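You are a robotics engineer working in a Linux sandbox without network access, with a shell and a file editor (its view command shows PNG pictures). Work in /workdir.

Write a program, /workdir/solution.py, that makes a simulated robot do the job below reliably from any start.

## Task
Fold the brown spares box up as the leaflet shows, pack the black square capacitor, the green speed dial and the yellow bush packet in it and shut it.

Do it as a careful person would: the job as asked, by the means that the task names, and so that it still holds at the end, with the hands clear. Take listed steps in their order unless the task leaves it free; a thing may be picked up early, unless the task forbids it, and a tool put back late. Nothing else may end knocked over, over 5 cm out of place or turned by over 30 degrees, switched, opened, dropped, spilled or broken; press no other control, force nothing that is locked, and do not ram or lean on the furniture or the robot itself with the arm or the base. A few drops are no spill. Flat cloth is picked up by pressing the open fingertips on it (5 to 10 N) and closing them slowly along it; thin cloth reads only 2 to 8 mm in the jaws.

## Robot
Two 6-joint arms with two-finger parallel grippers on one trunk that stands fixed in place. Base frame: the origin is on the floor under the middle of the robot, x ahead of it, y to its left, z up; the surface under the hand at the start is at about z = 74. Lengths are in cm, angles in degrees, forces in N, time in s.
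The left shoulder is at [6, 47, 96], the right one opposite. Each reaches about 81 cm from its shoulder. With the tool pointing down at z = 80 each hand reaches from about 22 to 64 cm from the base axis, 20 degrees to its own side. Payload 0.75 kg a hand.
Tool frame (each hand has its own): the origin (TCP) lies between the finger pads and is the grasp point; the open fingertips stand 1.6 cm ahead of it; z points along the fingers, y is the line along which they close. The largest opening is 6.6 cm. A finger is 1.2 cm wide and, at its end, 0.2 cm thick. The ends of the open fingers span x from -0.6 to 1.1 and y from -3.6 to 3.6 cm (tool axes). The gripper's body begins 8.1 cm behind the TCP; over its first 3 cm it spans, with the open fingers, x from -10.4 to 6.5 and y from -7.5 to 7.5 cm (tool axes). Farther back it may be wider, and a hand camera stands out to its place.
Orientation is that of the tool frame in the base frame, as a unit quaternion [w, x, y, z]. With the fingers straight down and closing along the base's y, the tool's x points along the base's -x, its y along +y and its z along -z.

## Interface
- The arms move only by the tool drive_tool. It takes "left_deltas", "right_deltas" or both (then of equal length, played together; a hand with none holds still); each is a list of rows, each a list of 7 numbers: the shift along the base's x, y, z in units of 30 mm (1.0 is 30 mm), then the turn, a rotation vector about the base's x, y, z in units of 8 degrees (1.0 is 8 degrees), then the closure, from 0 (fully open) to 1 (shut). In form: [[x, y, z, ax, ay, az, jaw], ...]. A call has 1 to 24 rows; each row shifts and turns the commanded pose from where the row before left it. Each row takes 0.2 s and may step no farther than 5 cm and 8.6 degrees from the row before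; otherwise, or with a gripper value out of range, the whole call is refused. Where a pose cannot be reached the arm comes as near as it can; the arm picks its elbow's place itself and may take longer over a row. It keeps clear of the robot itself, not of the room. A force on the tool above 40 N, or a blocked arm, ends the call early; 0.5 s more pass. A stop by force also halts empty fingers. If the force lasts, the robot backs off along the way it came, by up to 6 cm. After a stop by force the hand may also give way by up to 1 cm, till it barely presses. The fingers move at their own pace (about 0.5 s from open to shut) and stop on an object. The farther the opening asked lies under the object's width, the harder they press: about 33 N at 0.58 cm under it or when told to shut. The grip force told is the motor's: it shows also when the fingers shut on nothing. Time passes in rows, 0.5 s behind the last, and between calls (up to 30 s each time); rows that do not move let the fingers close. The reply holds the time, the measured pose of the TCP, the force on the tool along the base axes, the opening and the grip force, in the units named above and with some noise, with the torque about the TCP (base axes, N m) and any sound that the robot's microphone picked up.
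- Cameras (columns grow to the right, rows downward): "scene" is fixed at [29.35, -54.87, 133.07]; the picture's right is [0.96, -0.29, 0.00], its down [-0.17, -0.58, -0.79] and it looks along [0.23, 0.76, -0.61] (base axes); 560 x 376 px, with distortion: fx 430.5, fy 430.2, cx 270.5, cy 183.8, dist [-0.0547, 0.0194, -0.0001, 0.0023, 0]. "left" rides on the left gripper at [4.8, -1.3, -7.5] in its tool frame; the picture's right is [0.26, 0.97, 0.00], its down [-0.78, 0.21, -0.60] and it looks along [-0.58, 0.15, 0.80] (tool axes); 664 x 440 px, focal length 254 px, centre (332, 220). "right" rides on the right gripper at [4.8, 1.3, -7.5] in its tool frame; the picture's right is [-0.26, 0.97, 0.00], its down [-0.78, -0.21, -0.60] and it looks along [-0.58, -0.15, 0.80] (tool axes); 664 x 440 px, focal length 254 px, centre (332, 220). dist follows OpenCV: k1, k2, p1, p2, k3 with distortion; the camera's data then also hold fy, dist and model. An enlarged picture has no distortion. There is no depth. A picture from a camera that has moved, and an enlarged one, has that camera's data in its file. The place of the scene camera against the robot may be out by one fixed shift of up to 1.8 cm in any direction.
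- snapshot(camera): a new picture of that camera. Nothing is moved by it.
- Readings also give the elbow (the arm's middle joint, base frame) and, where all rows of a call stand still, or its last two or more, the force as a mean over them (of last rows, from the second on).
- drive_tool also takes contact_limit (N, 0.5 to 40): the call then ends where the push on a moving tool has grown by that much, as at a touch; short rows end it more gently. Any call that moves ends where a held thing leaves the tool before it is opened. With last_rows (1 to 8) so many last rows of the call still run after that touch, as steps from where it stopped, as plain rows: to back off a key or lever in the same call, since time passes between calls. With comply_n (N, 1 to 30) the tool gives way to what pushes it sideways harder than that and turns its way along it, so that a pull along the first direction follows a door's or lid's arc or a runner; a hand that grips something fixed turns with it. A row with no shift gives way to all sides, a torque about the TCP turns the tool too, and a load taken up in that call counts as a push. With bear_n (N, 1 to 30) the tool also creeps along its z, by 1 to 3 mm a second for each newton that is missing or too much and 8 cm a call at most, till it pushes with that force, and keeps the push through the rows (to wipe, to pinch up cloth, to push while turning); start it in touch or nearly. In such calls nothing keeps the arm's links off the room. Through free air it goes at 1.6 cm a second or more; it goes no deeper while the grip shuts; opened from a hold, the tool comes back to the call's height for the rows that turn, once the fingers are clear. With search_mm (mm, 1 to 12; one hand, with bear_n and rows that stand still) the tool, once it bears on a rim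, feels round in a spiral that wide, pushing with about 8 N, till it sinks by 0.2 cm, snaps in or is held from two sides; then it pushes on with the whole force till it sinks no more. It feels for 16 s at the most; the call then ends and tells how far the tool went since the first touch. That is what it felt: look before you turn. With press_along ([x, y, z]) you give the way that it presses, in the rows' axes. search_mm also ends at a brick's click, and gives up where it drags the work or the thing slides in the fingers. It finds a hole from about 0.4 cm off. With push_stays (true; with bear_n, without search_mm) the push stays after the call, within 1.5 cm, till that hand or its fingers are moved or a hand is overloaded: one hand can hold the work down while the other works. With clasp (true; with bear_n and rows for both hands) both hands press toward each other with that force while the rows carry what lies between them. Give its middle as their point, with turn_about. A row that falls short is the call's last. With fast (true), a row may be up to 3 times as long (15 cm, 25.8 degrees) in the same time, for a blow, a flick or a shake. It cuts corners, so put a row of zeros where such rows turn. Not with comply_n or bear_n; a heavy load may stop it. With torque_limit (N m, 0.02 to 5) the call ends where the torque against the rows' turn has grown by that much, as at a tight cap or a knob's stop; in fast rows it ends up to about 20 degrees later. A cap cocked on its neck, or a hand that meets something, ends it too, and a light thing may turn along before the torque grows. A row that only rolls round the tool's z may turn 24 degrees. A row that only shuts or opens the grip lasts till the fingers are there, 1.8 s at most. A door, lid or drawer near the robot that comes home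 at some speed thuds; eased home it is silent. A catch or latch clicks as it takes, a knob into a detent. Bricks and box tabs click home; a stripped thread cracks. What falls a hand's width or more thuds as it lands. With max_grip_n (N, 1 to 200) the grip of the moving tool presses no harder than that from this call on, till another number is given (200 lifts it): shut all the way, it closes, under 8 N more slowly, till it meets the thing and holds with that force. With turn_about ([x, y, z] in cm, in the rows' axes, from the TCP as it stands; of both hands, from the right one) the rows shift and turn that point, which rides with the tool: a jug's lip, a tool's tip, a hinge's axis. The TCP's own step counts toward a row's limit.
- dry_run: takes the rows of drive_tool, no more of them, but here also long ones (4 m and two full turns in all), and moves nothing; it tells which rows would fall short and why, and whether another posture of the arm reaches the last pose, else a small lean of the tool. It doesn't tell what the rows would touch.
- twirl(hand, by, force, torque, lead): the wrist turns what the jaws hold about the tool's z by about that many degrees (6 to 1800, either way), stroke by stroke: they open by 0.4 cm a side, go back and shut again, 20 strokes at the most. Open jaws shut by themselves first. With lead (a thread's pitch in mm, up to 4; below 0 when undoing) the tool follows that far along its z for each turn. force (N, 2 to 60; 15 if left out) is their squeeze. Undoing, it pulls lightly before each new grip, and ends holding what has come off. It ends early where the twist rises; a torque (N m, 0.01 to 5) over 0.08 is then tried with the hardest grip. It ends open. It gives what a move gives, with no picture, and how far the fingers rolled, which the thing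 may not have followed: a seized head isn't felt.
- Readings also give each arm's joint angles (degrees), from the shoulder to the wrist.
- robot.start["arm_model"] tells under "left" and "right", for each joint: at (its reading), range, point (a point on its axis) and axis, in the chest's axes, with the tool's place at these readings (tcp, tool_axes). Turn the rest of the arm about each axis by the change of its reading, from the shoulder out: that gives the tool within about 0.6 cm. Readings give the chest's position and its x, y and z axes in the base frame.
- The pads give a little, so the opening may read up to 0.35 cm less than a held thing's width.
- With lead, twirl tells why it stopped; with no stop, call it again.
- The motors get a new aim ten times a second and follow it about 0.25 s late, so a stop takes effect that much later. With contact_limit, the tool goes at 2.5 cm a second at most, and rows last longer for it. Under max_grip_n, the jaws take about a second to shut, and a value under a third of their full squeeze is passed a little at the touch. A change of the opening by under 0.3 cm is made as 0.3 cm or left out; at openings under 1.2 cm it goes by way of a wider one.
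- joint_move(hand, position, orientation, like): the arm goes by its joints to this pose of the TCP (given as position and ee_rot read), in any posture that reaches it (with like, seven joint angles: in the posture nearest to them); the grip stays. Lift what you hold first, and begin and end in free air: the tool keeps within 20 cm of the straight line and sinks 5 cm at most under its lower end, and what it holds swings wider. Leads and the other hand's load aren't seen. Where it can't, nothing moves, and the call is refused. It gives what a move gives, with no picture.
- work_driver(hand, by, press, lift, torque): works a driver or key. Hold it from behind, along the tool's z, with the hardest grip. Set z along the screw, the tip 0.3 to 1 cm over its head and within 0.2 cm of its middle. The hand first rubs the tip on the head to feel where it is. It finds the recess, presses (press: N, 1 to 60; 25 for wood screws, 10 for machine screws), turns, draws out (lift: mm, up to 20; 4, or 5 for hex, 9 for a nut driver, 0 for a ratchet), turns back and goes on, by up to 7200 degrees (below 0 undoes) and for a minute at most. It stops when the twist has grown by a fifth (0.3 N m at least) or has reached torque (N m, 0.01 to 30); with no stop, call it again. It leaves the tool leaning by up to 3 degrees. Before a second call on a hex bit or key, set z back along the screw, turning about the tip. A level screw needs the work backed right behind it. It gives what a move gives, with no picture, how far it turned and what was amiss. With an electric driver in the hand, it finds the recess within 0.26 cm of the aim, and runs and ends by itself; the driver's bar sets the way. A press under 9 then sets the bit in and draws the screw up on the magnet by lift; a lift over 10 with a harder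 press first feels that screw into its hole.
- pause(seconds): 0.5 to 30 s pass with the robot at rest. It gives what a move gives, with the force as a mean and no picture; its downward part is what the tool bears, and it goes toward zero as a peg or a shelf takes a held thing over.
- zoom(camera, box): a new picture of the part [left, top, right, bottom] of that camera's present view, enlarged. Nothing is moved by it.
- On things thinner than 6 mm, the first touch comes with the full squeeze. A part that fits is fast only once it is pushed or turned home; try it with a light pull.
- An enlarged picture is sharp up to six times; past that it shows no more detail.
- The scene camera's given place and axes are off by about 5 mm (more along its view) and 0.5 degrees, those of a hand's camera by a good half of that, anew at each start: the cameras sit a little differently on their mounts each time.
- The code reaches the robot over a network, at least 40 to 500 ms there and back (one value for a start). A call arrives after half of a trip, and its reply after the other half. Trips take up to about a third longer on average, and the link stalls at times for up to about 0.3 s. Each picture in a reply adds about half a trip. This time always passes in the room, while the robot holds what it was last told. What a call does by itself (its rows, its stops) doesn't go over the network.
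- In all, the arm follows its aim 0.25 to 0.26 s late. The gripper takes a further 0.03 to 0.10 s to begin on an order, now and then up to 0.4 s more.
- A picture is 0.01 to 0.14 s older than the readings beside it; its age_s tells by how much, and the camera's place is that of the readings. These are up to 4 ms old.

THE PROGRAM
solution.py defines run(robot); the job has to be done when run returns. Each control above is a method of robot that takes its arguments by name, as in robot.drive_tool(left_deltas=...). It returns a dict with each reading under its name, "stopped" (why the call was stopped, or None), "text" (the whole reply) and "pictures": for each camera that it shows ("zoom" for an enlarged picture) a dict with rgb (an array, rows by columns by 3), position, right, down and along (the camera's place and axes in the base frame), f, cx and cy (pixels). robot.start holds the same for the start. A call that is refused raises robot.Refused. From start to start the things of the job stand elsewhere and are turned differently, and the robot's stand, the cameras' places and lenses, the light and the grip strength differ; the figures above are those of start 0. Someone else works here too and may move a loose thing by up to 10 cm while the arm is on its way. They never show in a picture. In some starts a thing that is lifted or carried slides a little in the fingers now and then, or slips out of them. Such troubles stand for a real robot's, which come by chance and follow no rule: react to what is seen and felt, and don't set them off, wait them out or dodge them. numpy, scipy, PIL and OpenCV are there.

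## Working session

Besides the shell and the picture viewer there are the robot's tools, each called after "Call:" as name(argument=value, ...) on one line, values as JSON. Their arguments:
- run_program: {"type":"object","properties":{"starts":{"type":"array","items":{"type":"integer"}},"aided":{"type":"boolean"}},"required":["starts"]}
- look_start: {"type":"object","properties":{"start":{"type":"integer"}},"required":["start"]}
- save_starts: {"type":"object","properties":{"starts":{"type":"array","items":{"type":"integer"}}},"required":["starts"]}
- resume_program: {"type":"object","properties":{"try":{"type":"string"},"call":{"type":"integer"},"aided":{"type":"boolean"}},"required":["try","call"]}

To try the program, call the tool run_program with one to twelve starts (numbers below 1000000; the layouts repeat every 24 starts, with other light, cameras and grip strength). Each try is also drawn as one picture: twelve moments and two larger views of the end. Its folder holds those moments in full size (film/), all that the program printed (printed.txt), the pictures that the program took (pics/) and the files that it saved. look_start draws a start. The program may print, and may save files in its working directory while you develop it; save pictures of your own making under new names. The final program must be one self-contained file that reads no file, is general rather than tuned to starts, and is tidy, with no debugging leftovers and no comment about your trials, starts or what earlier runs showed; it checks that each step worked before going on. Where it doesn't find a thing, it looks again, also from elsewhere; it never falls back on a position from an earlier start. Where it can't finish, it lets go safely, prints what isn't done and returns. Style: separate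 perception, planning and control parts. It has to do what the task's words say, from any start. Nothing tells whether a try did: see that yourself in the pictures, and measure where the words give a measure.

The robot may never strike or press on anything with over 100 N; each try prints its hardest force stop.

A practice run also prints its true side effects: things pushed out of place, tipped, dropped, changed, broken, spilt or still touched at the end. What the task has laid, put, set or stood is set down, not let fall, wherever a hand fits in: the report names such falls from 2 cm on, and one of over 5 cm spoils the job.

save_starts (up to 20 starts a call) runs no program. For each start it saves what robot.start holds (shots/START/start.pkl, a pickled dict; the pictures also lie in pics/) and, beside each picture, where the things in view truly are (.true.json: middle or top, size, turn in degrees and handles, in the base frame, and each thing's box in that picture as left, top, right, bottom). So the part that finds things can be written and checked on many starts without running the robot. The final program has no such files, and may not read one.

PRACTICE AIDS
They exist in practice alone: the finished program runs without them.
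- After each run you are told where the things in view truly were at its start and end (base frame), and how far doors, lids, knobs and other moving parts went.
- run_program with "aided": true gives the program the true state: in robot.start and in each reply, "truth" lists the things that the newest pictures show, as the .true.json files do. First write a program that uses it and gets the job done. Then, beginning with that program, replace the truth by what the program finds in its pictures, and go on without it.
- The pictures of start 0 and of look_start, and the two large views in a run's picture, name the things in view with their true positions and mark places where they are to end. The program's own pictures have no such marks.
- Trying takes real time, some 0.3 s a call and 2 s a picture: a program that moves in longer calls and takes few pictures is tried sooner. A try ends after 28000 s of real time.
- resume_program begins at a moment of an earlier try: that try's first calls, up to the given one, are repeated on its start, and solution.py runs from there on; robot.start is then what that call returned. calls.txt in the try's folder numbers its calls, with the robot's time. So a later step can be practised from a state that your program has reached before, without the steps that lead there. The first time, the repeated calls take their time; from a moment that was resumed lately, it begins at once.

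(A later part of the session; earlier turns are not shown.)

```bash
cd /workdir; cat dev/plan.py dev/job.py
```

```text
from itertools import product
from scipy.spatial.distance import cdist
from ctl import *

# ---------------------------------------------------------------- planning

PLATFORM_X, PLATFORM_Z = 19.5, 85.0      # the robot's own body, with the room that it wants


class Box:
    """Where the box lies and how far each crease is folded."""

    def __init__(self, x, y, yaw, angles=None):
        self.origin, self.yaw, self.axes = vec(x, y, TABLE_Z), yaw, turn(UP, yaw)
        self.angles = dict.fromkeys(PANELS, 0.0) | (angles or {})

    def at(self, x, y, z=0.0):
        return self.origin + self.axes @ vec(x, y, z)

    def local(self, point):
        return self.axes.T @ (point - self.origin)

    def rims(self, without=()):
        """Points along the edges of all that stands up from the table."""
        points = [vec(0, 0, -50)[None]]
        for name, (R, t) in panel_poses(self.angles).items():
            corners = np.array([R @ vec(x, y, CARD / 2) + t for x, y in PANELS[name][3]])
            if name not in without and corners[:, 2].max() > 1.0:
                points += [np.linspace(a, b, int(np.linalg.norm(b - a)) + 2)
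                           for a, b in zip(corners, np.roll(corners, -1, 0))]
        return np.vstack(points) @ self.axes.T + self.origin


def lean(tilt, heading, roll=0.0):
    """Tool axes with the fingers tilted from the vertical toward a heading."""
    out = vec(cosd(heading), sind(heading), 0)
    return frame(out * sind(tilt) - UP * cosd(tilt), np.cross(UP, out)) @ turn(UP, roll)


def pad_axes(inward, tilt, skew, finger, twist=0.0):
    """Tool axes with that finger's pad facing inward, and upward by tilt.

    The tool leans sideways by skew; twist brings the lower corner of the fingertip to the fore."""
    across = np.cross(UP, inward)
    normal = inward * cosd(tilt) + UP * sind(tilt) + across * np.sign(skew) * np.tan(np.radians(twist))
    down = inward * sind(tilt) - UP * cosd(tilt)
    return frame(down * cosd(skew) + across * sind(skew), -finger * normal)


def gripper_balls(side, width):
    """The gripper, but for its fingertips, as balls (x, y, z, radius) in the tool frame."""
    balls = [(0.1, s * (width / 2 + 0.7 * r), z, r) for s in (1, -1) for z, r in ((-4, 1.2), (-7, 1.8))]
    balls += [(-0.3, y, -9.8, 2.2) for y in (-5.5, -2.75, 0, 2.75, 5.5)]
    balls += [(0, 0, z, 3.5) for z in (-13, -16.5, -20)]
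    balls += [(-8, 0, -11.7, 2.9), (-4.5, 0, -12.5, 2.3), (4.8, -1.3 if side == 'left' else 1.3, -8.3, 2.0)]
    return np.array(balls)


class Stance:
    """One way to take a fingertip through some steps, and how much room the arm has on it.

    ease is the scarcest of its margins, as a share of what is wanted."""

    def __init__(self, side, finger, steps, rims):
        self.side, self.finger, self.steps, self.axes = side, finger, steps, steps[0].axes
        margins, balls = [], []
        for step in steps[:-1:max(1, len(steps) // 4)] + steps[-1:]:
            position = step.point - step.axes @ fingertip(finger, step.width)
            q = inverse(side, position, step.axes)
            if q is None:
                self.ease = -np.inf
                return
            elbow, wrist = chain(side, q)[3][2:4]
            own = gripper_balls(side, step.width)
            own[:, :3] = own[:, :3] @ step.axes.T + position
            balls += [own, np.c_[np.linspace(wrist, elbow, 7)[1:], np.full(6, 3.2)]]
            margins += [(60.3 - np.linalg.norm(wrist - SHOULDER[side])) / 2.5, (JOINT_HIGH[1] - q[1]) / 8,
                        (175 - np.abs(q[[3, 5]]).max()) / 15, q[4] / 15]
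        self.balls = np.vstack(balls)
        centres, radii = self.balls[:, :3], self.balls[:, 3]
        beyond = np.maximum(centres[:, [0, 2]] - (PLATFORM_X, PLATFORM_Z), 0)
        margins += [(np.linalg.norm(beyond, axis=1) - radii).min() + 0.5,
                    (centres[:, 2] - radii - TABLE_Z).min() / 2.5,
                    (cdist(centres, rims).min(1) - radii).min() / 2]
        self.margins = margins
        self.ease = min(margins)

    def gap(self, other):
        return (cdist(self.balls[:, :3], other.balls[:, :3]) - self.balls[:, 3:] - other.balls[:, 3]).min()


def pressing_stances(side, points, rims):
    """Ways to press with the shut fingers on these points."""
    reach = points[0] - SHOULDER[side]
    heading = np.degrees(np.arctan2(reach[1], reach[0]))
    return [Stance(side, 0, [Step(p, lean(tilt, heading + aside, roll), 0.0) for p in points], rims)
            for tilt, aside, roll in product((15, 23, 30, 37, 45), (0, -20, 20, -40, 40), (0, -45, 45, -90, 90, -140, 140))]


def best_pair(firsts, seconds):
    """The two stances, one for each arm, that leave most room; earlier ones win where there is plenty."""
    usable = [[s for s in stances if s.ease > 0] for stances in (firsts, seconds)]
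    pairs = [(min(a.ease, b.ease, (a.gap(b) - 1.5) / 3, 1.3), a, b) for a, b in product(*usable)]
    if not pairs:
        raise Trouble('the arms cannot get at it there')
    return max(pairs, key=lambda pair: pair[0])
from dbg import *

PARK = {'left': (vec(34, 30, 100), lean(10, -35)), 'right': (vec(34, -16, 100), lean(10, 45))}
ASIDE = {'left': vec(0, 9, 7), 'right': vec(0, -9, 7)}
OTHER = {'left': 'right', 'right': 'left'}

@dataclass
class Fold:
    """A panel that is lifted off the table and folded over. Places are in the box frame."""
    name: str
    inward: np.ndarray
    width: float
    pry_at: tuple
    crease_at: tuple
    hold_at: tuple
    worker: str
    tilts: tuple
    limit: float

FOLDS = {f.name: f for f in (
    Fold('far side', -X, 5.25, (HALF, -2), (HALF, 5), ((-5, -5), (-5, -2), (-3, -3)), 'left', (12,), 139),
    Fold('near side', X, 5.25, (-HALF, -2), (-HALF, 5), ((5, -5), (5, -2), (5, 0), (3, -3)), 'left', (10,), 137),
    Fold('inner', Y, 5.15, (0, -13.8), (0, -13.8), ((0, 4), (0, 2)), 'right', (20,), 60),
    Fold('far wing', -X, 4.42, (WING_X, 20), (WING_X, 24), ((-5.5, 16.5),), 'left', (12,), 170),
    Fold('near wing', X, 4.42, (-WING_X, 20), (-WING_X, 23), ((2, 16.5),), 'left', (10, 20), 170),
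    Fold('flap', -Y, 4.49, (-1, FLAP_Y), (3, FLAP_Y), ((-3, 16.5),), 'left', (25,), 170),
)}
SKEWS = (0, 12, -12, 24, -24)

def arc_point(box, fold, at, angle):
    """Where the pad's tip is when it holds the panel at this angle."""
    hinge, inward = box.at(*at, CARD / 2), box.axes @ fold.inward
    out = -inward * cosd(angle) + UP * sind(angle)
    if angle <= 90:
        return hinge + out * fold.width - UP * min(1.3, fold.width * sind(angle)) - inward * 0.15
    return hinge + out * (fold.width - 1.3) + (-inward * sind(angle) - UP * cosd(angle)) * 0.25

def plan_fold(box, fold):
    inward = box.axes @ fold.inward
    path = [arc_point(box, fold, fold.pry_at, 0) - inward * 1.2, arc_point(box, fold, fold.pry_at, 70),
            arc_point(box, fold, fold.crease_at, 30) - inward * 1.5, arc_point(box, fold, fold.crease_at, fold.limit)]
    rims = box.rims([n for n in PANELS if fold.name in (n, PANELS[n][0])])
    workers = [Stance(fold.worker, finger, [Step(p, pad_axes(inward, tilt, skew, finger, 15), OPEN) for p in path], rims)
               for tilt, skew, finger in product(fold.tilts, SKEWS[1:], (1, -1))]
    return best_pair(workers, [st for p in fold.hold_at for st in pressing_stances(OTHER[fold.worker], [box.at(*p, CARD)], box.rims())])

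def ear_point(box, name, angle, lever=4.4):
    """Where a fingertip is when it holds the ear at this angle from outside."""
    s, e = (1 if 'far' in name else -1), (1 if 'back' in name else -1)
    wall = box.angles[PANELS[name][0]]
    hinge = vec(s * (HALF + 1.6 * cosd(wall)), e * EAR_Y, 1.7)
    flat, inward = Y * e, vec(-s * sind(wall), 0, cosd(wall))
    along, outside = flat * cosd(angle) + inward * sind(angle), flat * sind(angle) - inward * cosd(angle)
    x, y, _ = hinge + along * lever + outside * (0.15 + 0.7 * abs(sind(angle)))
    return box.at(x, y, np.interp(angle, (60, 150), (2.3, 1.7)))

def plan_ear(box, name):
    s = 1 if 'far' in name else -1
    side, e = ('left', 1) if 'back' in name else ('right', -1)
    rims, inward = box.rims([name]), -s * box.axes @ X
    path = [ear_point(box, name, -40, 5.5), ear_point(box, name, 90), ear_point(box, name, 130)]
    workers = [Stance(side, finger, [Step(p, pad_axes(inward, 10, skew * s * e, finger), 3.5) for p in path], rims)
               for skew, finger in product((20, 28, 12), (1, -1))]
    holders = [st for x, y in ((2, 3), (2, 11), (4, -3)) for st in pressing_stances(OTHER[side], [box.at(-s * x, -e * y, CARD)], rims)]
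    return best_pair(workers, holders)

def pull_point(box, angle, tilt):
    """Where the fingertips are when they pinch the inner wall and the front wall stands at this angle."""
    along = lambda a: vec(0, -cosd(a), sind(a))
    strip = (angle + 90 - tilt) / 2
    return box.at(*(vec(0, -HALF, CARD / 2) + WALL * along(angle) + 0.67 * along(strip) + np.interp(angle, (0, 25), (3.0, 2.1)) * along(90 - tilt)))

# The leading fingertip's way: y from the foot of the front wall, z, the tool's tilt, the opening.
RAISE = ((-8.0, 6.5, 30, 0), (-5.0, 6.5, 30, 0), (-3.0, 6.9, 30, 0), (-1.0, 7.2, 30, 2), (0.4, 7.2, 30, 4), (1.2, 7.2, 30, 4.5))
ROLL = ((1.9, 7.1, 30, 4.5), (2.5, 6.9, 30, 5.0), (2.9, 6.4, 28, 5.3), (3.1, 5.8, 23, 5.0), (3.2, 5.0, 19, 4.6), (3.2, 4.0, 14, 4.2), (3.2, 3.0, 9, 3.9), (3.0, 2.0, 4, 3.6),
        (2.7, 1.4, 0, 3.2))

def plan_roll(box):
    rims = box.rims(['front', 'top', 'inner'])
    inward = box.axes @ Y
    holders = [st for y in (2, 4) for st in pressing_stances('left', [box.at(0, y, CARD)], rims)]
    pressers = [Stance('left', 0, [Step(box.at(x, -HALF - 0.4, 5.6), lean(tilt, box.yaw - 90 + aside, roll), 0.0)], rims)
                for tilt, aside, x, roll in product((50, 55, 45), (0, 15, 30, 45, -15), (6, -6), (0, 180))]
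    plans = []
    for x, skew, finger in product((0, 2, -2), SKEWS, (1, -1)):
        steps = [Step(box.at(x, y - HALF, z), pad_axes(inward, tilt, skew, -finger), width) for y, z, tilt, width in RAISE + ROLL]
        worker = Stance('right', finger, steps, rims)
        if worker.ease > 0:
            clamp = Stance('right', finger, [Step(box.at(x, 0.8 - HALF, 1.5), steps[-1].axes, 0.9)], rims)
            (a, _, holder), (b, _, presser) = best_pair([worker], holders), best_pair([clamp], pressers)
            plans.append((min(a, b), worker, holder, presser))
    return max(plans, key=lambda plan: plan[0])

def plan_pull(box):
    rims = box.rims(['front', 'top', 'inner'])
    inward, fold = box.axes @ Y, FOLDS['inner']
    angle = box.angles['inner']
    workers = []
    for skew, finger in product(SKEWS, (1, -1)):
        axes = lambda tilt: pad_axes(inward, tilt, skew, finger)
        steps = [Step(arc_point(box, fold, (0, -14.1), angle) - inward * 1.8, axes(15), OPEN)]
        steps += [Step(pull_point(box, a, tilt), axes(tilt), 0.0) for a, tilt in zip(range(0, 101, 10), np.linspace(15, 0, 11))]
        workers.append(Stance('right', finger, steps, rims))
    return best_pair(workers, [st for y in (-2, 0) for st in pressing_stances('left', [box.at(0, y, CARD)], rims)])

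class Job:
    N = 12
    def __init__(s, robot, prev=None):
        s.robot = robot; s.hands = LogHands(robot); s.eyes = TruthEyes(robot, prev); s.look()
        s.left, s.right = s.hands.left, s.hands.right

    def look(s, cams=('scene',)):
        s.eyes.take(s.hands.reply); s.box = s.hands.box = s.eyes.look(cams); log('LOOK', s.hands.reply['time'], s.box)

    def park(s, *arms):
        s.hands.swing({a: (*PARK[a.side], 0, OPEN) for a in arms or (s.left, s.right)})

    def approach(s, stance, point, width):
        h = s.hands; arm = h.arms[stance.side]
        above = vec(*point[:2], max(TABLE_Z + 9, point[2] + 3))
        h.swing({arm: (above + ASIDE[arm.side], stance.axes, stance.finger, width)})
        h.move(arm, Step(above), Step(point + UP * 1.0), pace=3)
        h.settle(arm, point, tolerance=0.2)
        return arm

    def alight(s, stance, point):
        h = s.hands
        arm = s.approach(stance, point + UP * 0.9, stance.steps[0].width)
        h.move(arm, Step(point + UP * 0.3, rows=3))
        h.land(arm, 3)
        return arm

    def hold(s, stance, brace=ZERO, newtons=23):
        h = s.hands; arm = s.alight(stance, stance.steps[0].point)
        h.move(arm, Step(push=-UP * newtons * 0.7, rows=3))
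        h.bearing({arm: arm.rows_along([Step(push=arm.push + brace, rows=6)], 1)}, newtons, push_stays=True); h.show(arm, 'hold')
        return arm

    def withdraw(s, *arms):
        above = {a: vec(*a.tip[:2], max(a.tip[2], TABLE_Z + 9)) for a in arms}
        s.hands.play({a: a.rows_along([Step(p), Step(p + ASIDE[a.side])], 3) for a, p in above.items()})

    def lift(s, *arms):
        s.hands.back_off({a: UP * 4 for a in arms})
        s.withdraw(*arms)

    def finish(s, holder):
        s.withdraw(s.hands.other(holder)); s.lift(holder); s.park(); s.look(('scene', 'left', 'right'))

    def shift_box(s, x, y, yaw):
        h, box = s.hands, s.box
        spots = {s.right: (0, -2 if box.angles['inner'] > 5 else -11.5, CARD), s.left: (0, 19, CARD)}
        goal = Box(x, y, box.yaw + np.clip(yaw - box.yaw, -28, 28), box.angles)
        options = [pressing_stances(arm.side, [box.at(*p), goal.at(*p)], box.rims()) for arm, p in spots.items()]
        sc, *stances = best_pair(*[[o for o in op if o.ease > 1.0][:12] or op for op in options]); log('shift', round(sc, 2), *map(desc, stances))
        for stance in stances:
            s.alight(stance, stance.steps[0].point)
        N = 14
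        h.bearing({a: a.rows_along([Step(push=-UP * N * 0.6, rows=6)], 1) for a in spots}, N)
        ends = {arm: goal.at(*box.local(arm.tip)) for arm in spots}
        for _ in range(4):
            lag = {a: (end - a.tip) * vec(1, 1, 0) for a, end in ends.items()}
            most = max(map(np.linalg.norm, lag.values()))
            if most < 0.6: break
            h.bearing({a: a.rows_along([Step(a.target[0] + v * 0.1, push=(0.5 * v / most - 0.6 * UP) * N, rows=4), Step(a.target[0] + v, rows=int(most / 0.4) + 2)], 1) for a, v in lag.items()}, N)
        h.bearing({a: a.rows_along([Step(push=-UP * N * 0.6, rows=3)], 1) for a in spots}, N)
        s.lift(*spots)

    def place(s, x, y, yaw=0):
        for _ in range(4):
            if np.linalg.norm(s.box.origin[:2] - (x, y)) < 1.3 and abs(s.box.yaw - yaw) < 4: return
            s.shift_box(x, y, yaw); s.park(); s.look()

    def pry(s, fold, stance, N=None):
        h, box = s.hands, s.box; N = N or s.N
        hinge, inward = box.at(*fold.pry_at), box.axes @ fold.inward
        arm = s.alight(stance, hinge - inward * (fold.width + 1.2))
        for i in range(6):
            before = arm.tip
            h.bearing({arm: arm.rows_along([Step(arm.target[0] + inward * 0.7, rows=3)], 1)}, 2)
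            if i and (arm.tip - before) @ inward < 0.25: break
        h.show(arm, 'edge%d' % i)
        for i in range(3):
            missing = N + 2 + arm.force @ inward
            if missing < 2: break
            h.bearing({arm: arm.rows_along([Step(push=arm.push + inward * missing * 0.8, rows=4)], 1)}, 2)
        h.show(arm, 'load%d' % i)
        floor, o, angle = arm.tip[2], [], 0
        for k in range(12):
            out = -inward * cosd(angle) + UP * sind(angle)
            ahead = inward * sind(angle + 5) + UP * cosd(angle + 5)
            before = arm.tip
            h.play({arm: arm.rows_along([Step(arm.target[0] + ahead * 0.7, rows=4)], 1)}, bear_n=N, press_along=list(map(float, -out)))
            angle = np.degrees(np.arcsin(np.clip((arm.tip[2] - floor) / fold.width, 0, 1)))
            o.append(f"{angle:.0f}/{(arm.tip - before) @ -out:.1f}/{arm.force @ out:.0f}")
            if angle > 45 or (arm.tip - before) @ -out > 1.2: break
        log(*o); h.show(arm, 'top')
        h.back_off({arm: -inward * 4 + UP})

    def crease(s, fold, stance, dwell):
        h, box = s.hands, s.box; arm = h.arms[stance.side]
        inward = box.axes @ fold.inward
        tip = lambda a: arc_point(box, fold, fold.crease_at, a)
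        angle = np.clip(box.angles[fold.name], 28, 75)
        start = tip(angle) - inward * 1.5
        if arm.tip[2] > TABLE_Z + 12: s.approach(stance, start, OPEN)
        else:
            h.move(arm, Step(vec(*arm.tip[:2], TABLE_Z + 7)), Step(vec(*start[:2], TABLE_Z + 7)))
            h.settle(arm, start)
        def step(a):
            return Step(tip(a), push=(inward * sind(a) + UP * cosd(a)) * np.interp(a, (angle, 170), (1, 8)))
        h.move(arm, *[step(a) for a in np.arange(angle + 5, fold.limit, 7)], step(fold.limit), pace=0.7); h.show(arm, 'arc')
        for t in range(0, dwell, 30): log(tstr(s.robot.pause(seconds=min(30, dwell - t))))
        h.move(arm, *[step(a) for a in np.arange(fold.limit - 10, 85, -10)], Step(tip(80) - inward * 1.5, push=ZERO), pace=1)
        h.back_off({arm: UP * 4}); s.eyes.seed(fold.name, 0.62 * fold.limit); s.eyes.take(h.reply)

    def fold(s, name, dwell=0):
        fold = FOLDS[name]
        sc, worker, holder = plan_fold(s.box, fold); log(name, round(sc, 2), desc(worker), desc(holder))
        arm = s.hold(holder, -6 * s.box.axes @ fold.inward)
        s.look()
        for _ in range(3):
            if s.box.angles[name] < (8 if name == 'inner' else 18):
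                s.pry(fold, worker); s.look(('scene', worker.side))
        if s.box.angles[name] > 18 and name != 'inner':
            dwell is None or s.crease(fold, worker, dwell)
        s.finish(arm)

    def ear(s, name, reach=130, dwell=0, nudge=False):
        h, box = s.hands, s.box
        sc, worker, holder = plan_ear(s.box, name); log(name, round(sc, 2), desc(worker), desc(holder))
        held = s.hold(holder, newtons=14)
        at = lambda *a: ear_point(box, name, *a)
        arm = s.approach(worker, at(-40, 5.5), OPEN); s.robot.snapshot(camera=worker.side)
        if reach:
            h.trace = []
            h.follow(arm, [Step(at(b), width=np.interp(b, (0, 50), (OPEN, 3.5))) for b in np.linspace(0, reach, reach // 17 + 1)], 0.6); log(*h.trace); h.trace = None
            if dwell: s.robot.pause(seconds=dwell)
            h.move(arm, *[Step(at(b)) for b in np.arange(reach - 15, 29, -15)], Step(at(20, 5)), pace=1); h.show(arm, 'back')
        if nudge:
            sx, sy = (1 if 'far' in name else -1), (1 if 'back' in name else -1)
            h.follow(arm, [Step(box.at(sx * x, sy * y, 4), width=0) for x, y in ((12, 12), (12, 6.5), (9.5, 6), (8.0, 6))], 1); h.show(arm, 'nudge')
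            h.move(arm, Step(box.at(sx * 11.5, sy * 6, 4)), pace=0.6); h.show(arm, 'back')
        arm.resync(); s.eyes.take(h.reply)
        s.finish(held)

    def pull(s, dwell=10):
        h, box = s.hands, s.box; inward = box.axes @ Y
        sc, worker, holder = plan_pull(s.box); log('pull', round(sc, 2), desc(worker), desc(holder))
        held = s.hold(holder, newtons=22)
        steps = worker.steps; fold = FOLDS['inner']
        arm = s.approach(worker, steps[0].point, OPEN); s.robot.snapshot(camera='right')
        h.trace = []
        h.follow(arm, [Step(arc_point(box, fold, (0, -14.1), a)) for a in np.arange(box.angles['inner'] + 10, 65, 15)] + [Step(steps[1].point)], 0.6)
        h.move(arm, Step(width=0.0, rows=10), Step(rows=3)); h.show(arm, 'pinched')
        h.follow(arm, steps[2:], 0.5); log(*h.trace); h.trace = None
        h.show(arm, 'pulled')
        s.robot.pause(seconds=dwell)
        h.move(arm, Step(width=2.0, rows=4), Step(arm.target[0] - inward * 3, width=OPEN), pace=0.6); h.show(arm, 'open')
        h.back_off({arm: UP * 4}); h.show(arm, 'off')
        s.eyes.take(h.reply)
        s.finish(held)

    def roll(s):
        h, box = s.hands, s.box; inward = box.axes @ Y
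        sc, worker, holder, presser = plan_roll(s.box); log('roll', round(sc, 2), desc(worker), desc(holder), desc(presser), box.local(presser.steps[0].point))
        held = s.hold(holder, newtons=15)
        steps = worker.steps
        arm = s.approach(worker, steps[0].point, 0.0); fix = ZERO
        h.trace = []
        h.follow(arm, steps[1:len(RAISE)], 0.5); log(*h.trace); h.trace = None
        h.show(arm, 'raised')
        h.verbose = True
        h.follow(arm, [replace(st, point=st.point + fix) for st in steps[len(RAISE):]], 0.5); h.verbose = False
        h.show(arm, 'rolled')
        arm.finger = -arm.finger
        h.move(arm, Step(width=0.0, rows=8), Step(rows=4)); h.show(arm, 'squeeze')
        return presser

    def lock(s, presser):
        h, box = s.hands, s.box
        h.move(s.right, Step(width=0.0, rows=5), max_grip_n=6); h.show(s.right, 'eased'); log(h.reply['right_grasp_force'])
        arm = s.left
        h.back_off({arm: UP * 7})
        point = presser.steps[0].point; away = -presser.axes[:, 2] * vec(1, 1, 0)
        h.move(arm, Step(box.at(0, 10, 11)))
        h.swing({arm: (point + away * 14 + UP * 6, presser.axes, 0, 0.0)})
        h.move(arm, Step(point + away * 3 + UP * 2.5), pace=2)
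        h.settle(arm, point + UP * 1.2, tolerance=0.2)
        h.land(arm, 3); h.show(arm, 'landed')
        for N in (10, 16, 22, 27):
            h.bearing({arm: arm.rows_along([Step(push=-UP * N * 0.7, rows=8)], 1)}, N); h.show(arm, 'N%d' % N)
        h.back_off({arm: UP * 4}); h.show(arm, 'off')
        h.move(s.right, Step(width=3.0, rows=5), max_grip_n=200); h.show(s.right, 'open')
        h.move(arm, Step(arm.tip + away * 10 + UP * 3))
        h.back_off({s.right: UP * 7})
        s.withdraw(s.right); s.park(); s.look(('scene', 'left', 'right'))
```

```bash
cd /workdir; cat dev/dbg.py; cat solution.py; cat dev/L dev/C
```

```text
from plan import *
import lib0
from lib0 import log,tstr
NAME={'left side':'near side','right side':'far side','left front ear':'near front ear','right front ear':'far front ear','left back ear':'near back ear','right back ear':'far back ear','front wall':'front','wall top':'top','inner wall':'inner','back wall':'back','lid':'lid','lid flap':'flap','left lid wing':'near wing','right lid wing':'far wing'}
def _repr(s): return f"box({s.origin[0]:.1f},{s.origin[1]:.1f},{s.yaw:.0f}) "+' '.join(f"{''.join(w[0] for w in k.split()) if ' ' in k else k}={v:.0f}" for k,v in s.angles.items() if abs(v)>1)
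Box.__repr__=_repr
def desc(st):
    z=st.axes[:,2]; return f"{st.side[0]} tilt{np.degrees(np.arccos(-z[2])):.0f} az{np.degrees(np.arctan2(z[1],z[0])):.0f} x{st.axes[:,0].round(1)} f{st.finger} ease{st.ease:.1f}@{int(np.argmin(st.margins))-len(st.margins)}"
import pickle,os,glob
class TruthEyes:
    def __init__(s,robot,prev=None):
        s.robot=robot; s.T={}; s.H={}; s.known={}
        if prev and os.path.exists(f'/workdir/runs/{prev}/T.pkl'):
            s.H={t:v for t,v in pickle.load(open(f'/workdir/runs/{prev}/T.pkl','rb')).items() if t<=robot.start['time']+0.01}
            s.T=dict(s.H[max(s.H)])
        s.take(robot.start)
    def seed(s,name,angle): s.T['brown spares box '+{v:k for k,v in NAME.items()}[name]]={'now':angle}
    def take(s,r):
        s.T.update({t['name']:t for t in r.get('truth',[])})
        if 'time' in r: s.H[r['time']]=dict(s.T); pickle.dump(s.H,open('T.pkl','wb'))
    def look(s,cams=('scene',)):
        for c in cams: s.take(s.robot.snapshot(camera=c))
        return s.box()
    def box(s):
        b=s.T['brown spares box']
        return Box(*b['centre'][:2],b['yaw'],{NAME[n[17:]]:t['now'] for n,t in s.T.items() if n[17:] in NAME})
class LogHands(Hands):
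    verbose=False; box=None; trace=None
    def play(s,rows,**o):
        try: ok=super().play(rows,**o)
        finally:
            ex=[l for l in s.reply['text'].split('\n') if not l.startswith(('left_','right_','time','chest','truth','stops so','left j','right j'))]
            if ex and not('contact_limit' in o and 'limit at 40' not in ex[0]): log('TXT',s.reply['time'],[e[:200] for e in ex])
        if s.trace is not None:
            a=list(rows)[0]; s.trace.append('(%.1f,%.1f)['%tuple(s.box.local(a.tip)[1:])+s.changes()+']')
        if s.verbose:
            for a in rows: s.show(a)
        return ok
    def show(s,a,tag=''):
        b=s.box; log(tag,a.side[0],s.reply['time'],b.local(a.tip).round(2),'F',(b.axes.T@a.force).round(0),'w%.1f'%a.opening,'|',s.changes())
    last={}
    def changes(s):
        w=tstr(s.reply).replace(', ',',').split(); now=dict(x.split('=') for x in w if '=' in x); pose=' '.join(x for x in w if '=' not in x)
        o=[f'{k}={v}' for k,v in now.items() if s.last.get(k)!=v]+([pose.replace(',74.1]',']').replace(',74.2]',']').replace(' t0','')] if pose!=s.last.get('pose') else [])
        s.last.update(now,pose=pose); return ' '.join(o)
import sys; sys.path.insert(0,'/workdir/dev')
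from job import *
def run(robot):
    j=s=Job(robot,'056_start20'); h=j.hands; l,r=j.left,j.right; box=j.box
    l.width=r.width=0; inward=box.axes@Y
    h.bearing({l:l.rows_along([Step(push=-UP*18+inward*6,rows=8)],1)},28,push_stays=True); h.show(l,'N28')
    for w,g in ((1.3,6),(0,3),(1.3,6),(0,6),(1.6,6),(0,3),(1.2,6),(0,15)):
        h.move(r,Step(width=w),Step(rows=8),max_grip_n=g); h.show(r,f'w{w} g{g} {h.reply["right_grasp_force"]} {l.force.round()}')
    h.bearing({r:[r.row()]*12},28); h.show(r,'slide')
    for w,g in ((1.3,6),(0,3)):
        h.move(r,Step(width=w),Step(rows=8),max_grip_n=g); h.show(r,f'w{w} g{g} {h.reply["right_grasp_force"]} {l.force.round()}')
    robot.snapshot(camera='left');robot.snapshot(camera='right')
#!/bin/bash
# L [n] : logs of the last n runs
cd /workdir; for d in $(ls -d runs/*|tail -${1:-1}); do echo "## $d"; cut -c1-${2:-220} $d/log.txt; grep -A12 Traceback $d/printed.txt | tail -4; done
#!/bin/bash
# C run time : calls near that time
grep -n "" /workdir/runs/$1/calls.txt | awk -v t=$2 '{l=$0; if (match(l,/[0-9.]+ s/)) {v=substr(l,RSTART,RLENGTH-2)+0; if (v>t-2 && v<t+2) print substr(l,index(l,":")+1)}}'
```

```bash
cd /workdir; ls runs/009_start0 runs/009_start0/pics | head -80; ls runs/00[1-8]*/pics | head -60; cat shots/0/pics/000_scene.true.json | head -c 5000
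```

```text
runs/009_start0:
D.pkl
calls.txt
film
film.png
log.txt
pics
printed.txt
solution.py
state.pkl

runs/009_start0/pics:
000_left.json
000_left.png
000_right.json
000_right.png
000_scene.json
000_scene.png
004_zoom.json
004_zoom.png
006_zoom.json
006_zoom.png
010_zoom.json
010_zoom.png
011_zoom.json
011_zoom.png
012_zoom.json
012_zoom.png
016_left.json
016_left.png
026_left.json
026_left.png
035_left.json
035_left.png
044_left.json
044_left.png
054_left.json
054_left.png
063_left.json
063_left.png
072_left.json
072_left.png
082_left.json
082_left.png
091_left.json
091_left.png
100_left.json
100_left.png
112_right.json
112_right.png
121_right.json
121_right.png
130_right.json
130_right.png
139_right.json
139_right.png
148_right.json
148_right.png
156_right.json
156_right.png
165_right.json
165_right.png
174_right.json
174_right.png
183_right.json
183_right.png
192_right.json
192_right.png
runs/003_start0/pics:
000_left.json
000_left.png
000_right.json
000_right.png
000_scene.json
000_scene.png
001_zoom.json
001_zoom.png
002_zoom.json
002_zoom.png
003_zoom.json
003_zoom.png
004_zoom.json
004_zoom.png
005_zoom.json
005_zoom.png
006_zoom.json
006_zoom.png

runs/004_start0/pics:
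000_left.json
000_left.png
000_right.json
000_right.png
000_scene.json
000_scene.png
004_left.json
004_left.png
008_left.json
008_left.png
011_left.json
011_left.png
014_scene.json
014_scene.png

runs/005_start0/pics:
000_left.json
000_left.png
000_right.json
000_right.png
000_scene.json
000_scene.png
010_left.json
010_left.png
012_scene.json
012_scene.png
018_left.json
018_left.png
024_left.json
024_left.png
026_left.json
026_left.png
028_left.json
028_left.png
031_left.json
031_left.png
033_left.json
033_left.png
035_left.json
{"time_s": 0.0, "things": [{"name": "brown spares box", "centre": [37.1, 3.4, 74.1], "size": [16.3, 16.3, 0.3], "yaw": -4.0, "tilt": 0, "foot_top_z": [74.0, 74.3], "box": [179, 207, 277, 282]}, {"name": "black square capacitor", "centre": [58.6, 20.4, 74.9], "size": [5.6, 3.0, 1.9], "yaw": 47.0, "tilt": 0, "foot_top_z": [74.0, 75.9], "box": [292, 159, 312, 180]}, {"name": "brown spares box inside", "top": [37.1, 3.6, 74.3], "size": [13.6, 12.6], "yaw": -4.0}, {"name": "green speed dial", "centre": [56.0, 27.1, 74.9], "size": [4.0, 4.0, 1.9], "yaw": 176.0, "tilt": 0, "foot_top_z": [74.0, 75.9], "box": [274, 149, 291, 162]}, {"name": "yellow bush packet", "centre": [59.9, 11.0, 74.9], "size": [5.0, 3.2, 1.8], "yaw": 162.0, "tilt": 0, "foot_top_z": [74.0, 75.8], "box": [310, 185, 336, 201]}, {"name": "brown spares box lid flap", "centre": [39.0, 34.3, 74.1], "handles": [[39.1, 35.8, 74.1]], "moves": "turns", "axis": [1.0, -0.06, 0.0], "pivot": [38.9, 32.1, 74.1], "now": 0.0, "shut_open": [90.0, 0.0], "box": [178, 144, 238, 160]}, {"name": "brown spares box front wall", "centre": [36.4, -7.4, 74.1], "moves": "turns", "axis": [-1.0, 0.06, 0.0], "pivot": [36.6, -4.7, 74.1], "now": -0.0, "shut_open": [90.0, 0.0], "box": [184, 265, 285, 307]}, {"name": "brown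 spares box wall top", "centre": [36.2, -10.4, 74.1], "moves": "turns", "axis": [-1.0, 0.06, 0.0], "pivot": [36.3, -10.0, 74.1], "now": -0.0, "shut_open": [90.0, 0.0], "box": [188, 289, 283, 309]}, {"name": "brown spares box inner wall", "centre": [36.1, -13.3, 74.1], "handles": [[36.0, -15.1, 74.1]], "moves": "turns", "axis": [-1.0, 0.06, 0.0], "pivot": [36.2, -10.7, 74.1], "now": 0.0, "shut_open": [90.0, 0.0], "box": [188, 292, 289, 337]}, {"name": "long spacer", "centre": [36.8, 56.5, 78.6], "size": [1.3, 1.3, 7.6], "yaw": 90.0, "tilt": 0, "foot_top_z": [74.8, 82.4], "box": [181, 84, 189, 111]}, {"name": "brown spares box left front ear", "centre": [25.7, -6.6, 74.1], "handles": [[26.6, -9.0, 74.1]], "moves": "turns", "axis": [-1.0, 0.06, 0.0], "pivot": [25.8, -3.7, 74.1], "now": -0.0, "shut_open": [90.0, 0.0], "box": [154, 279, 185, 314]}, {"name": "brown spares box right front ear", "centre": [47.2, -8.0, 74.1], "handles": [[46.7, -10.2, 74.1]], "moves": "turns", "axis": [-1.0, 0.06, 0.0], "pivot": [47.5, -5.0, 74.1], "now": -0.0, "shut_open": [90.0, 0.0], "box": [278, 260, 310, 291]}, {"name": "brown spares box left side", "centre": [26.3, 4.1, 74.1], "moves": "turns", "axis": [0.06, 1.0, 0.0], "pivot": [29.0, 3.9, 74.1], "now": -0.0, "shut_open": [90.0, 0.0], "box": [152, 219, 184, 285]}, {"name": "brown spares box lid", "centre": [38.4, 24.5, 74.1], "moves": "turns", "axis": [1.0, -0.06, 0.0], "pivot": [37.9, 16.9, 74.1], "now": 0.0, "shut_open": [90.0, 0.0], "box": [175, 153, 252, 201]}, {"name": "brown spares box right lid wing", "centre": [48.1, 24.3, 74.1], "handles": [[49.9, 25.4, 74.1]], "moves": "turns", "axis": [-0.06, -1.0, 0.0], "pivot": [46.1, 24.1, 74.1], "now": 0.0, "shut_open": [90.0, 0.0], "box": [240, 154, 266, 190]}, {"name": "brown spares box right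 side", "centre": [47.9, 2.8, 74.1], "moves": "turns", "axis": [-0.06, -1.0, 0.0], "pivot": [45.2, 2.9, 74.1], "now": -0.0, "shut_open": [90.0, 0.0], "box": [259, 204, 305, 265]}]}
```

View /workdir/start0/pics/000_scene.png

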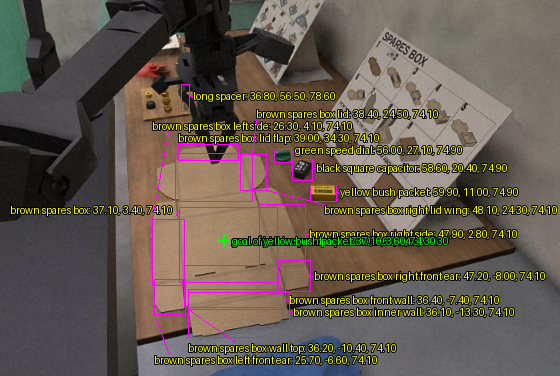

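```bash
cd /workdir; for r in 053 056 057 058; do echo "## $r"; cut -c1-200 runs/${r}_start20/log.txt | tail -24; done; cat dev/lib0.py
```

```text
## 053
hold l 937.0 [0.13 3.92 0.58] F [-4.  3. 15.] w0.0 | LBE=92 RBE=96 LS=84 RS=81 LFE=81 RFE=79 FW=47 WT=1 box[38.6,9.4] y6.0
(-13.6,8.3)[IW=19 FW=52 LS=82 RS=80 RFE=80] (-11.6,8.9)[IW=20 WT=2 FW=63 LS=81 RFE=82 LFE=84 RS=79] (-9.6,9.3)[IW=22 FW=75 RFE=86 LFE=86 LS=80 RS=78] (-7.9,9.0)[IW=23 WT=3 FW=86 RFE=88 LFE=89] (-6.8,8
raised r 951.2 [ 0.37 -6.79  8.54] F [-3. -4.  4.] w5.5 | 
 r 952.3 [ 0.37 -6.14  7.88] F [-3. -4.  4.] w5.5 | WT=9 IW=42 FW=91 RFE=92 LFE=91
 r 953.4 [ 0.4  -5.74  7.19] F [-4. -5.  5.] w5.5 | WT=14 IW=53 RFE=93 LFE=93
 r 954.8 [ 0.43 -5.5   6.19] F [-6. -8. 10.] w5.1 | WT=12 IW=77 RFE=92
 r 956.1 [ 0.71 -5.07  5.84] F [-5. -7. 13.] w4.8 | IW=84 LFE=94 RS=79
 r 957.7 [ 1.05 -4.39  5.06] F [-4. -5. 18.] w4.2 | WT=11 IW=96 RFE=91 LFE=92 RS=80
 r 959.5 [ 1.1  -4.53  4.34] F [-5. -9. 23.] w4.0 | IW=103 WT=14 LFE=91 LS=82 RS=82
 r 961.3 [ 1.24 -4.74  3.61] F [-6. -9. 24.] w3.8 | IW=108 WT=20 LS=83 RS=83
 r 963.0 [ 1.33 -5.09  2.81] F [ -7. -10.  23.] w3.4 | IW=112 WT=28 FW=90 LS=84 RS=84
rolled r 963.0 [ 1.33 -5.09  2.81] F [ -7. -10.  23.] w3.4 | 
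squeeze r 966.1 [ 1.27 -8.04  2.09] F [8. 9. 8.] w0.8 | IW=123 FW=91 WT=56 RFE=90 LFE=90 LS=87 RS=87 box[38.6,9.3] y6.0
down r 968.5 [ 1.27 -8.05  2.05] F [ 4.  5. 12.] w0.8 | IW=120 FW=90 WT=59 LS=88 RS=88
open r 970.2 [ 0.56 -8.77  0.35] F [-5. -8. 10.] w2.0 | IW=118 WT=51
squeeze r 972.3 [ 0.43 -8.13  0.39] F [ 7. 12.  3.] w0.8 | IW=121 WT=58 box[38.5,9.2] y5.0
down r 974.6 [ 0.47 -8.11  0.37] F [-7. -7. 22.] w0.8 | IW=120 WT=60
light r 976.9 [ 0.43 -8.14  0.39] F [6. 8. 4.] w0.8 | 
open r 978.7 [ 0.59 -8.87  0.36] F [-6. -9. 15.] w1.9 | IW=117 WT=54
squeeze r 980.8 [ 0.57 -8.12  0.4 ] F [ 9. 11.  4.] w0.8 | IW=121 WT=59 box[38.6,9.2] y5.0
down r 983.1 [ 0.61 -8.1   0.37] F [-5. -5. 21.] w0.8 | IW=120 WT=60
light r 985.5 [ 0.56 -8.14  0.39] F [4. 6. 4.] w0.8 | 
open r 986.8 [ 0.82 -9.77  0.31] F [ -8. -10.  17.] w3.4 | FW=89 IW=111 WT=51
LOOK 1001.9 box(38.6,9.2,5) front=51 top=34 inner=71 ns=84 nfe=82 nbe=92 fs=81 ffe=79 fbe=96
## 056
roll 0.39 r tilt38 az54 x[ 0.9 -0.1  0.4] f-1 ease0.7@-24 l tilt37 az-86 x[-1.  -0.1 -0. ] f0 ease0.7@-1 l tilt45 az-99 x[-0.1 -0.7  0.7] f0 ease0.5@-1 [ 6.   -8.55  5.6 ]
hold l 935.2 [0.29 3.6  0.48] F [-1.  1. 14.] w0.0 | RBE=96 LBE=92 RS=81 LS=84 RFE=79 LFE=81 FW=47 WT=1 IW=19 box[38.7,9.2] y6.0
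(-13.6,8.2)[IW=20 WT=2 FW=53 RFE=80 RS=80 LS=82 LFE=82] (-11.7,8.9)[FW=64 RFE=83 RS=78 LS=81 LFE=84] (-9.7,9.2)[IW=22 FW=76 RFE=86 LFE=86 LS=80] (-7.9,9.1)[IW=23 WT=3 FW=87 RFE=89 LFE=89] (-6.7,8.5)[W
raised r 951.1 [ 2.33 -6.7   8.53] F [-3. -4.  4.] w5.5 | 
 r 952.5 [ 2.35 -6.02  7.83] F [-3. -5.  4.] w5.5 | WT=11 IW=45 FW=91 RFE=92 LFE=92
 r 953.6 [ 2.37 -5.68  7.09] F [-4. -4.  5.] w5.5 | WT=14 IW=57 RFE=93 LFE=93
 r 954.9 [ 2.46 -5.51  6.27] F [-3. -6.  8.] w5.2 | WT=12 IW=78 RFE=92
 r 956.4 [ 2.73 -5.01  5.88] F [-4. -7. 12.] w4.6 | WT=11 IW=86 RS=79
 r 957.9 [ 3.02 -4.52  5.08] F [-6. -8. 19.] w4.4 | IW=96 RFE=91 LFE=92 RS=80
 r 959.7 [ 3.14 -4.64  4.37] F [ -8. -14.  24.] w4.1 | IW=104 WT=14 LFE=91 RS=82 LS=82 box[38.8,9.2] y6.0
 r 961.6 [ 3.34 -4.84  3.64] F [ -8. -12.  25.] w3.8 | IW=109 WT=19 RS=83 LS=83
 r 963.2 [ 3.46 -5.21  2.94] F [ -7. -11.  25.] w3.4 | IW=112 WT=27 FW=90 RS=84 LS=84
rolled r 963.2 [ 3.46 -5.21  2.94] F [ -7. -11.  25.] w3.4 | 
squeeze r 966.3 [ 3.36 -8.16  2.24] F [6. 4. 9.] w0.8 | IW=123 FW=91 WT=55 RFE=90 LFE=90 RS=87 LS=87
eased r 968.0 [ 3.2  -8.23  2.05] F [5. 5. 6.] w0.9 | IW=120 FW=90 WT=59 RS=88 LS=88 box[38.7,9.1] y6.0
6.2
landed l 983.5 [ 5.72 -9.19  6.11] F [-3.  0.  4.] w0.0 | IW=119 WT=61 box[38.6,9.0] y5.0
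N10 l 985.8 [ 5.77 -9.57  6.03] F [-2.  0. 14.] w0.0 | IW=116 WT=64 BW=-2 LID=-1 box[38.6,8.9,74.4] y5.0 t2
N16 l 988.2 [ 5.74 -9.49  5.96] F [-1. -1. 19.] w0.0 | IW=114 WT=66 box[38.6,8.9] y6.0
N22 l 990.5 [ 5.74 -9.52  5.95] F [-4.  1. 26.] w0.0 | BW=-1 box[38.6,8.8] y6.0
N27 l 992.8 [ 5.71 -9.62  5.9 ] F [-3.  2. 33.] w0.0 | IW=113 WT=67 box[38.6,8.8,74.3] y5.0 t1
off l 994.6 [ 5.66 -9.56  7.72] F [-0. -1. -3.] w0.0 | IW=111 WT=69 box[38.5,8.8,74.3] y5.0 t1
open r 996.3 [ 2.77 -9.05  0.45] F [-4. -8.  9.] w3.0 | IW=101 FW=88 WT=55 box[38.6,8.8] y5.0
LOOK 1006.6 box(39.7,1.6,4) front=51 top=38 inner=70 ns=84 nfe=82 nbe=92 fs=81 ffe=81 fbe=96
## 057
LOOK 919.2 box(38.5,9.5,6) front=47 top=1 inner=19 ns=84 nfe=81 nbe=92 fs=81 ffe=79 fbe=96
roll 0.39 r tilt38 az54 x[ 0.9 -0.1  0.4] f-1 ease0.6@-24 l tilt30 az-86 x[-1.  -0.1 -0. ] f0 ease0.7@-1 l tilt45 az-99 x[-0.1 -0.7  0.7] f0 ease0.5@-1 [ 6.   -8.55  5.6 ]
hold l 934.5 [0.25 3.61 0.44] F [-3.  3. 14.] w0.0 | RBE=96 LBE=92 RS=81 LS=84 RFE=79 LFE=81 FW=47 WT=1 IW=19 box[38.7,9.2] y6.0
(-13.2,6.6)[FW=56 RFE=81 RS=80 LFE=82 LS=82] (-11.3,6.8)[IW=21 WT=2 FW=65 RFE=83 LFE=84 RS=78 LS=81] (-9.4,7.2)[FW=82 RFE=87 LFE=88 LS=80] (-8.1,7.2)[WT=4 IW=23 FW=91 RFE=91 LFE=91] (-7.5,7.1)[WT=8 IW
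raised r 952.0 [ 2.55 -7.49  7.12] F [-4. -7.  4.] w4.5 | 
 r 953.2 [ 2.76 -7.05  7.04] F [-5. -8.  4.] w4.5 | WT=12 IW=38 FW=94 RFE=106 LFE=111
 r 954.8 [ 2.97 -6.47  7.  ] F [-2. -7.  3.] w5.0 | WT=14 IW=45 RFE=108 LFE=116
 r 956.4 [ 3.08 -5.96  6.76] F [-4. -7.  5.] w5.3 | WT=22 IW=48 RFE=109 LFE=114 LS=79
 r 957.5 [ 3.29 -5.52  6.49] F [-6. -9. 11.] w5.0 | WT=28 IW=51 RFE=108 LFE=113
 r 958.8 [ 3.59 -5.15  6.37] F [ -8. -12.  18.] w4.6 | IW=54 RFE=109 RS=78
 r 960.3 [ 3.98 -4.63  6.18] F [ -9. -13.  26.] w4.3 | WT=27 IW=59 LFE=112 RS=79 box[38.8,9.2] y6.0
 r 961.4 [ 4.12 -4.52  6.06] F [-12. -17.  29.] w4.0 | WT=26 IW=63 RS=80 LS=80
TXT 962.7 ['stopped in row 3 (right hand): the force on the tool passed its limit at 40 N (the readings are from after the stop); the commanded pose is now the measured one']
 r 962.7 [ 4.34 -4.55  6.1 ] F [1. 2. 5.] w3.8 | WT=24 IW=67 RFE=108 FW=93 LFE=110 box[38.9,9.3] y7.0
## 058
LOOK 985.8 box(38.6,8.9,5) front=90 top=64 inner=116 back=-2 ns=88 nfe=90 nbe=92 fs=88 ffe=90 fbe=96
TXT 988.3 ['stopped in row 8 (left hand): the force on the tool passed its limit at 44 N (the readings are from after the stop); the commanded pose is now the measured one']
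N28 l 988.3 [ 6.21 -8.78  5.98] F [ 1. -0.  1.] w1.0 | FW=90 IW=113 WT=66 RFE=90 LFE=90 RS=88 LS=88 RBE=96 LBE=92 box[38.4,9.0] y6.0
w1.3 g6 0.8 [ 1. -1.  0.] r 990.9 [ 2.83 -7.7   1.51] F [-0.  3. -1.] w1.4 | IW=112 WT=61 box[38.5,8.8] y6.0
w0 g3 4.2 [-0. -1. -0.] r 993.8 [ 2.84 -7.76  1.46] F [1. 3. 0.] w0.9 | IW=118 box[38.5,8.9] y6.0
w1.3 g6 1.3 [ 1. -1.  1.] r 996.3 [ 2.73 -7.7   1.47] F [-3. -1. -0.] w1.4 | IW=115 WT=59 box[38.5,8.8] y6.0
w0 g6 4.1 [ 0. -0.  0.] r 999.7 [ 2.8  -7.78  1.47] F [-1. -1. -0.] w0.9 | IW=119 WT=60 box[38.6,8.9] y6.0
w1.6 g6 0.6 [ 0. -0. -0.] r 1002.4 [ 2.72 -7.68  1.51] F [ 2.  1. -1.] w1.6 | IW=113 WT=59 box[38.5,8.8] y6.0
w0 g3 3.4 [ 1. -0.  0.] r 1005.1 [ 2.84 -7.81  1.49] F [-2. -3. -0.] w0.9 | IW=119 WT=60 BW=-1 box[38.6,8.9] y6.0 t1
w1.2 g6 1.3 [ 0. -0.  0.] r 1007.7 [ 2.87 -7.71  1.55] F [1. 2. 1.] w1.2 | IW=116 WT=59 box[38.7,8.9] y5.0
w0 g15 13.8 [0. 1. 0.] r 1010.4 [ 2.85 -7.83  1.53] F [-2. -3. -1.] w0.8 | IW=119 WT=60 box[38.7,8.9,74.3] y5.0 t1
slide r 1013.5 [ 3.92 -7.11  0.49] F [-11. -15.  28.] w0.9 | IW=118 WT=61 LID=-1 box[39.4,9.6,74.3] y5.0 t1
w1.3 g6 1.8 [1. 1. 0.] r 1016.6 [ 3.95 -7.08  0.51] F [2. 1. 0.] w1.3 | IW=115 WT=60 box[39.5,9.5] y5.0
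w0 g3 2.2 [0. 2. 0.] r 1019.2 [ 4.   -7.11  0.52] F [0. 1. 1.] w1.3 | box[39.5,9.5] y4.0
import numpy as np, pickle, sys, os, time
from scipy.spatial.transform import Rotation as Rot
np.set_printoptions(precision=2,suppress=True,linewidth=200)
_log=None
def log(*a):
    global _log
    if _log is None: _log=open('log.txt','w')
    print(*a,file=_log,flush=True)
def q2R(q): return Rot.from_quat([q[1],q[2],q[3],q[0]]).as_matrix()
def unit(v): v=np.asarray(v,float); return v/np.linalg.norm(v)
def frame(z,y):
    z=unit(z); y=np.asarray(y,float); y=unit(y-z*(y@z)); return np.column_stack([np.cross(y,z),y,z])
def rot(ax,deg): return Rot.from_rotvec(unit(ax)*np.radians(deg)).as_matrix()
SH={'left side':'LS','right side':'RS','left front ear':'LFE','right front ear':'RFE','left back ear':'LBE','right back ear':'RBE','front wall':'FW','wall top':'WT','inner wall':'IW','back wall':'BW','lid':'LID','lid flap':'FL','left lid wing':'LW','right lid wing':'RW'}
def tstr(r):
    o=[]
    for t in r.get('truth',[]):
        n=t['name']
        if n=='brown spares box': o.insert(0,f"box{t['centre']} y{t['yaw']} t{t['tilt']}")
        elif n[17:] in SH and abs(t['now'])>0.5: o.append(f"{SH[n[17:]]}={t['now']:.0f}")
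    return ' '.join(o)
def boxframe(r):
    T={t['name']:t for t in r['truth']}
    b=T['brown spares box']; o=np.array(b['centre']); o[2]=74
    return o,rot([0,0,1],b['yaw'])
class Bot:
    def __init__(s,robot,prev=None):
        s.r=robot; s.last=robot.start; s.n=0
        s.cmd={h:(np.array(s.last[h+'_position']),q2R(s.last[h+'_ee_rot'])) for h in('left','right')}
        s.jaw={h:max(0,1-s.last[h+'_width']/6.6) for h in('left','right')}
        s.hist={}
        if prev:
            H=pickle.load(open(f'/workdir/runs/{prev}/state.pkl','rb')); t=s.last['time']
            k=max(k for k in H if k<=t+0.01); s.hist={a:b for a,b in H.items() if a<=k}; s.cmd,s.jaw=dict(H[k][0]),dict(H[k][1])
    def save(s):
        s.hist[s.last['time']]=(dict(s.cmd),dict(s.jaw)); pickle.dump(s.hist,open('state.pkl','wb'))
    def pose(s,h): return np.array(s.last[h+'_position']),q2R(s.last[h+'_ee_rot'])
    def rows(s,h,p,R,jaw,step=2.5,astep=7,tip=(0,0,0)):
        p0,R0=s.cmd[h]; tip=np.array(tip,float)
        if R is None: R=R0
        a=p0+R0@tip
        if p is None: p=a
        d=np.asarray(p)-a; rv=Rot.from_matrix(R@R0.T).as_rotvec()
        n=int(max(1,np.ceil(np.linalg.norm(d)/step),np.ceil(np.degrees(np.linalg.norm(rv))/astep)))
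        if jaw is not None: s.jaw[h]=jaw
        rows=[]; q=p0
        for i in range(1,n+1):
            Ri=Rot.from_rotvec(rv*i/n).as_matrix()@R0; qi=a+d*i/n-Ri@tip
            rows.append(list(map(float,[*((qi-q)/3),*(np.degrees(rv)/n/8),s.jaw[h]]))); q=qi
        s.cmd[h]=(q,R)
        return rows
    def go(s,h,p=None,R=None,jaw=None,step=2.5,astep=7,tip=(0,0,0),**kw):
        rows=s.rows(h,p,R,jaw,step,astep,tip)
        for i in range(0,len(rows),24):
            s.last=s.r.drive_tool(**{h+'_deltas':rows[i:i+24]},**kw)
            if s.last['stopped']: log('STOP',s.last['stopped']); break
        s.save(); s.show(h,tip)
        return s.last
    def show(s,h,tip=(0,0,0)):
        pm,Rm=s.pose(h); pc,Rc=s.cmd[h]; tip=np.array(tip,float)
        log(h[0],'t',s.last['time'],'tip',pm+Rm@tip,'err',(pm+Rm@tip-pc-Rc@tip),np.degrees(Rot.from_matrix(Rm@Rc.T).as_rotvec()).round(1),'F',s.last[h+'_wrist_force'],'w',s.last[h+'_width'],'|',tstr(s.last), s.last.get('sound',''))
    def snap(s,c):
        r=s.r.snapshot(camera=c); log('  snap',c,tstr(r)); return r
```

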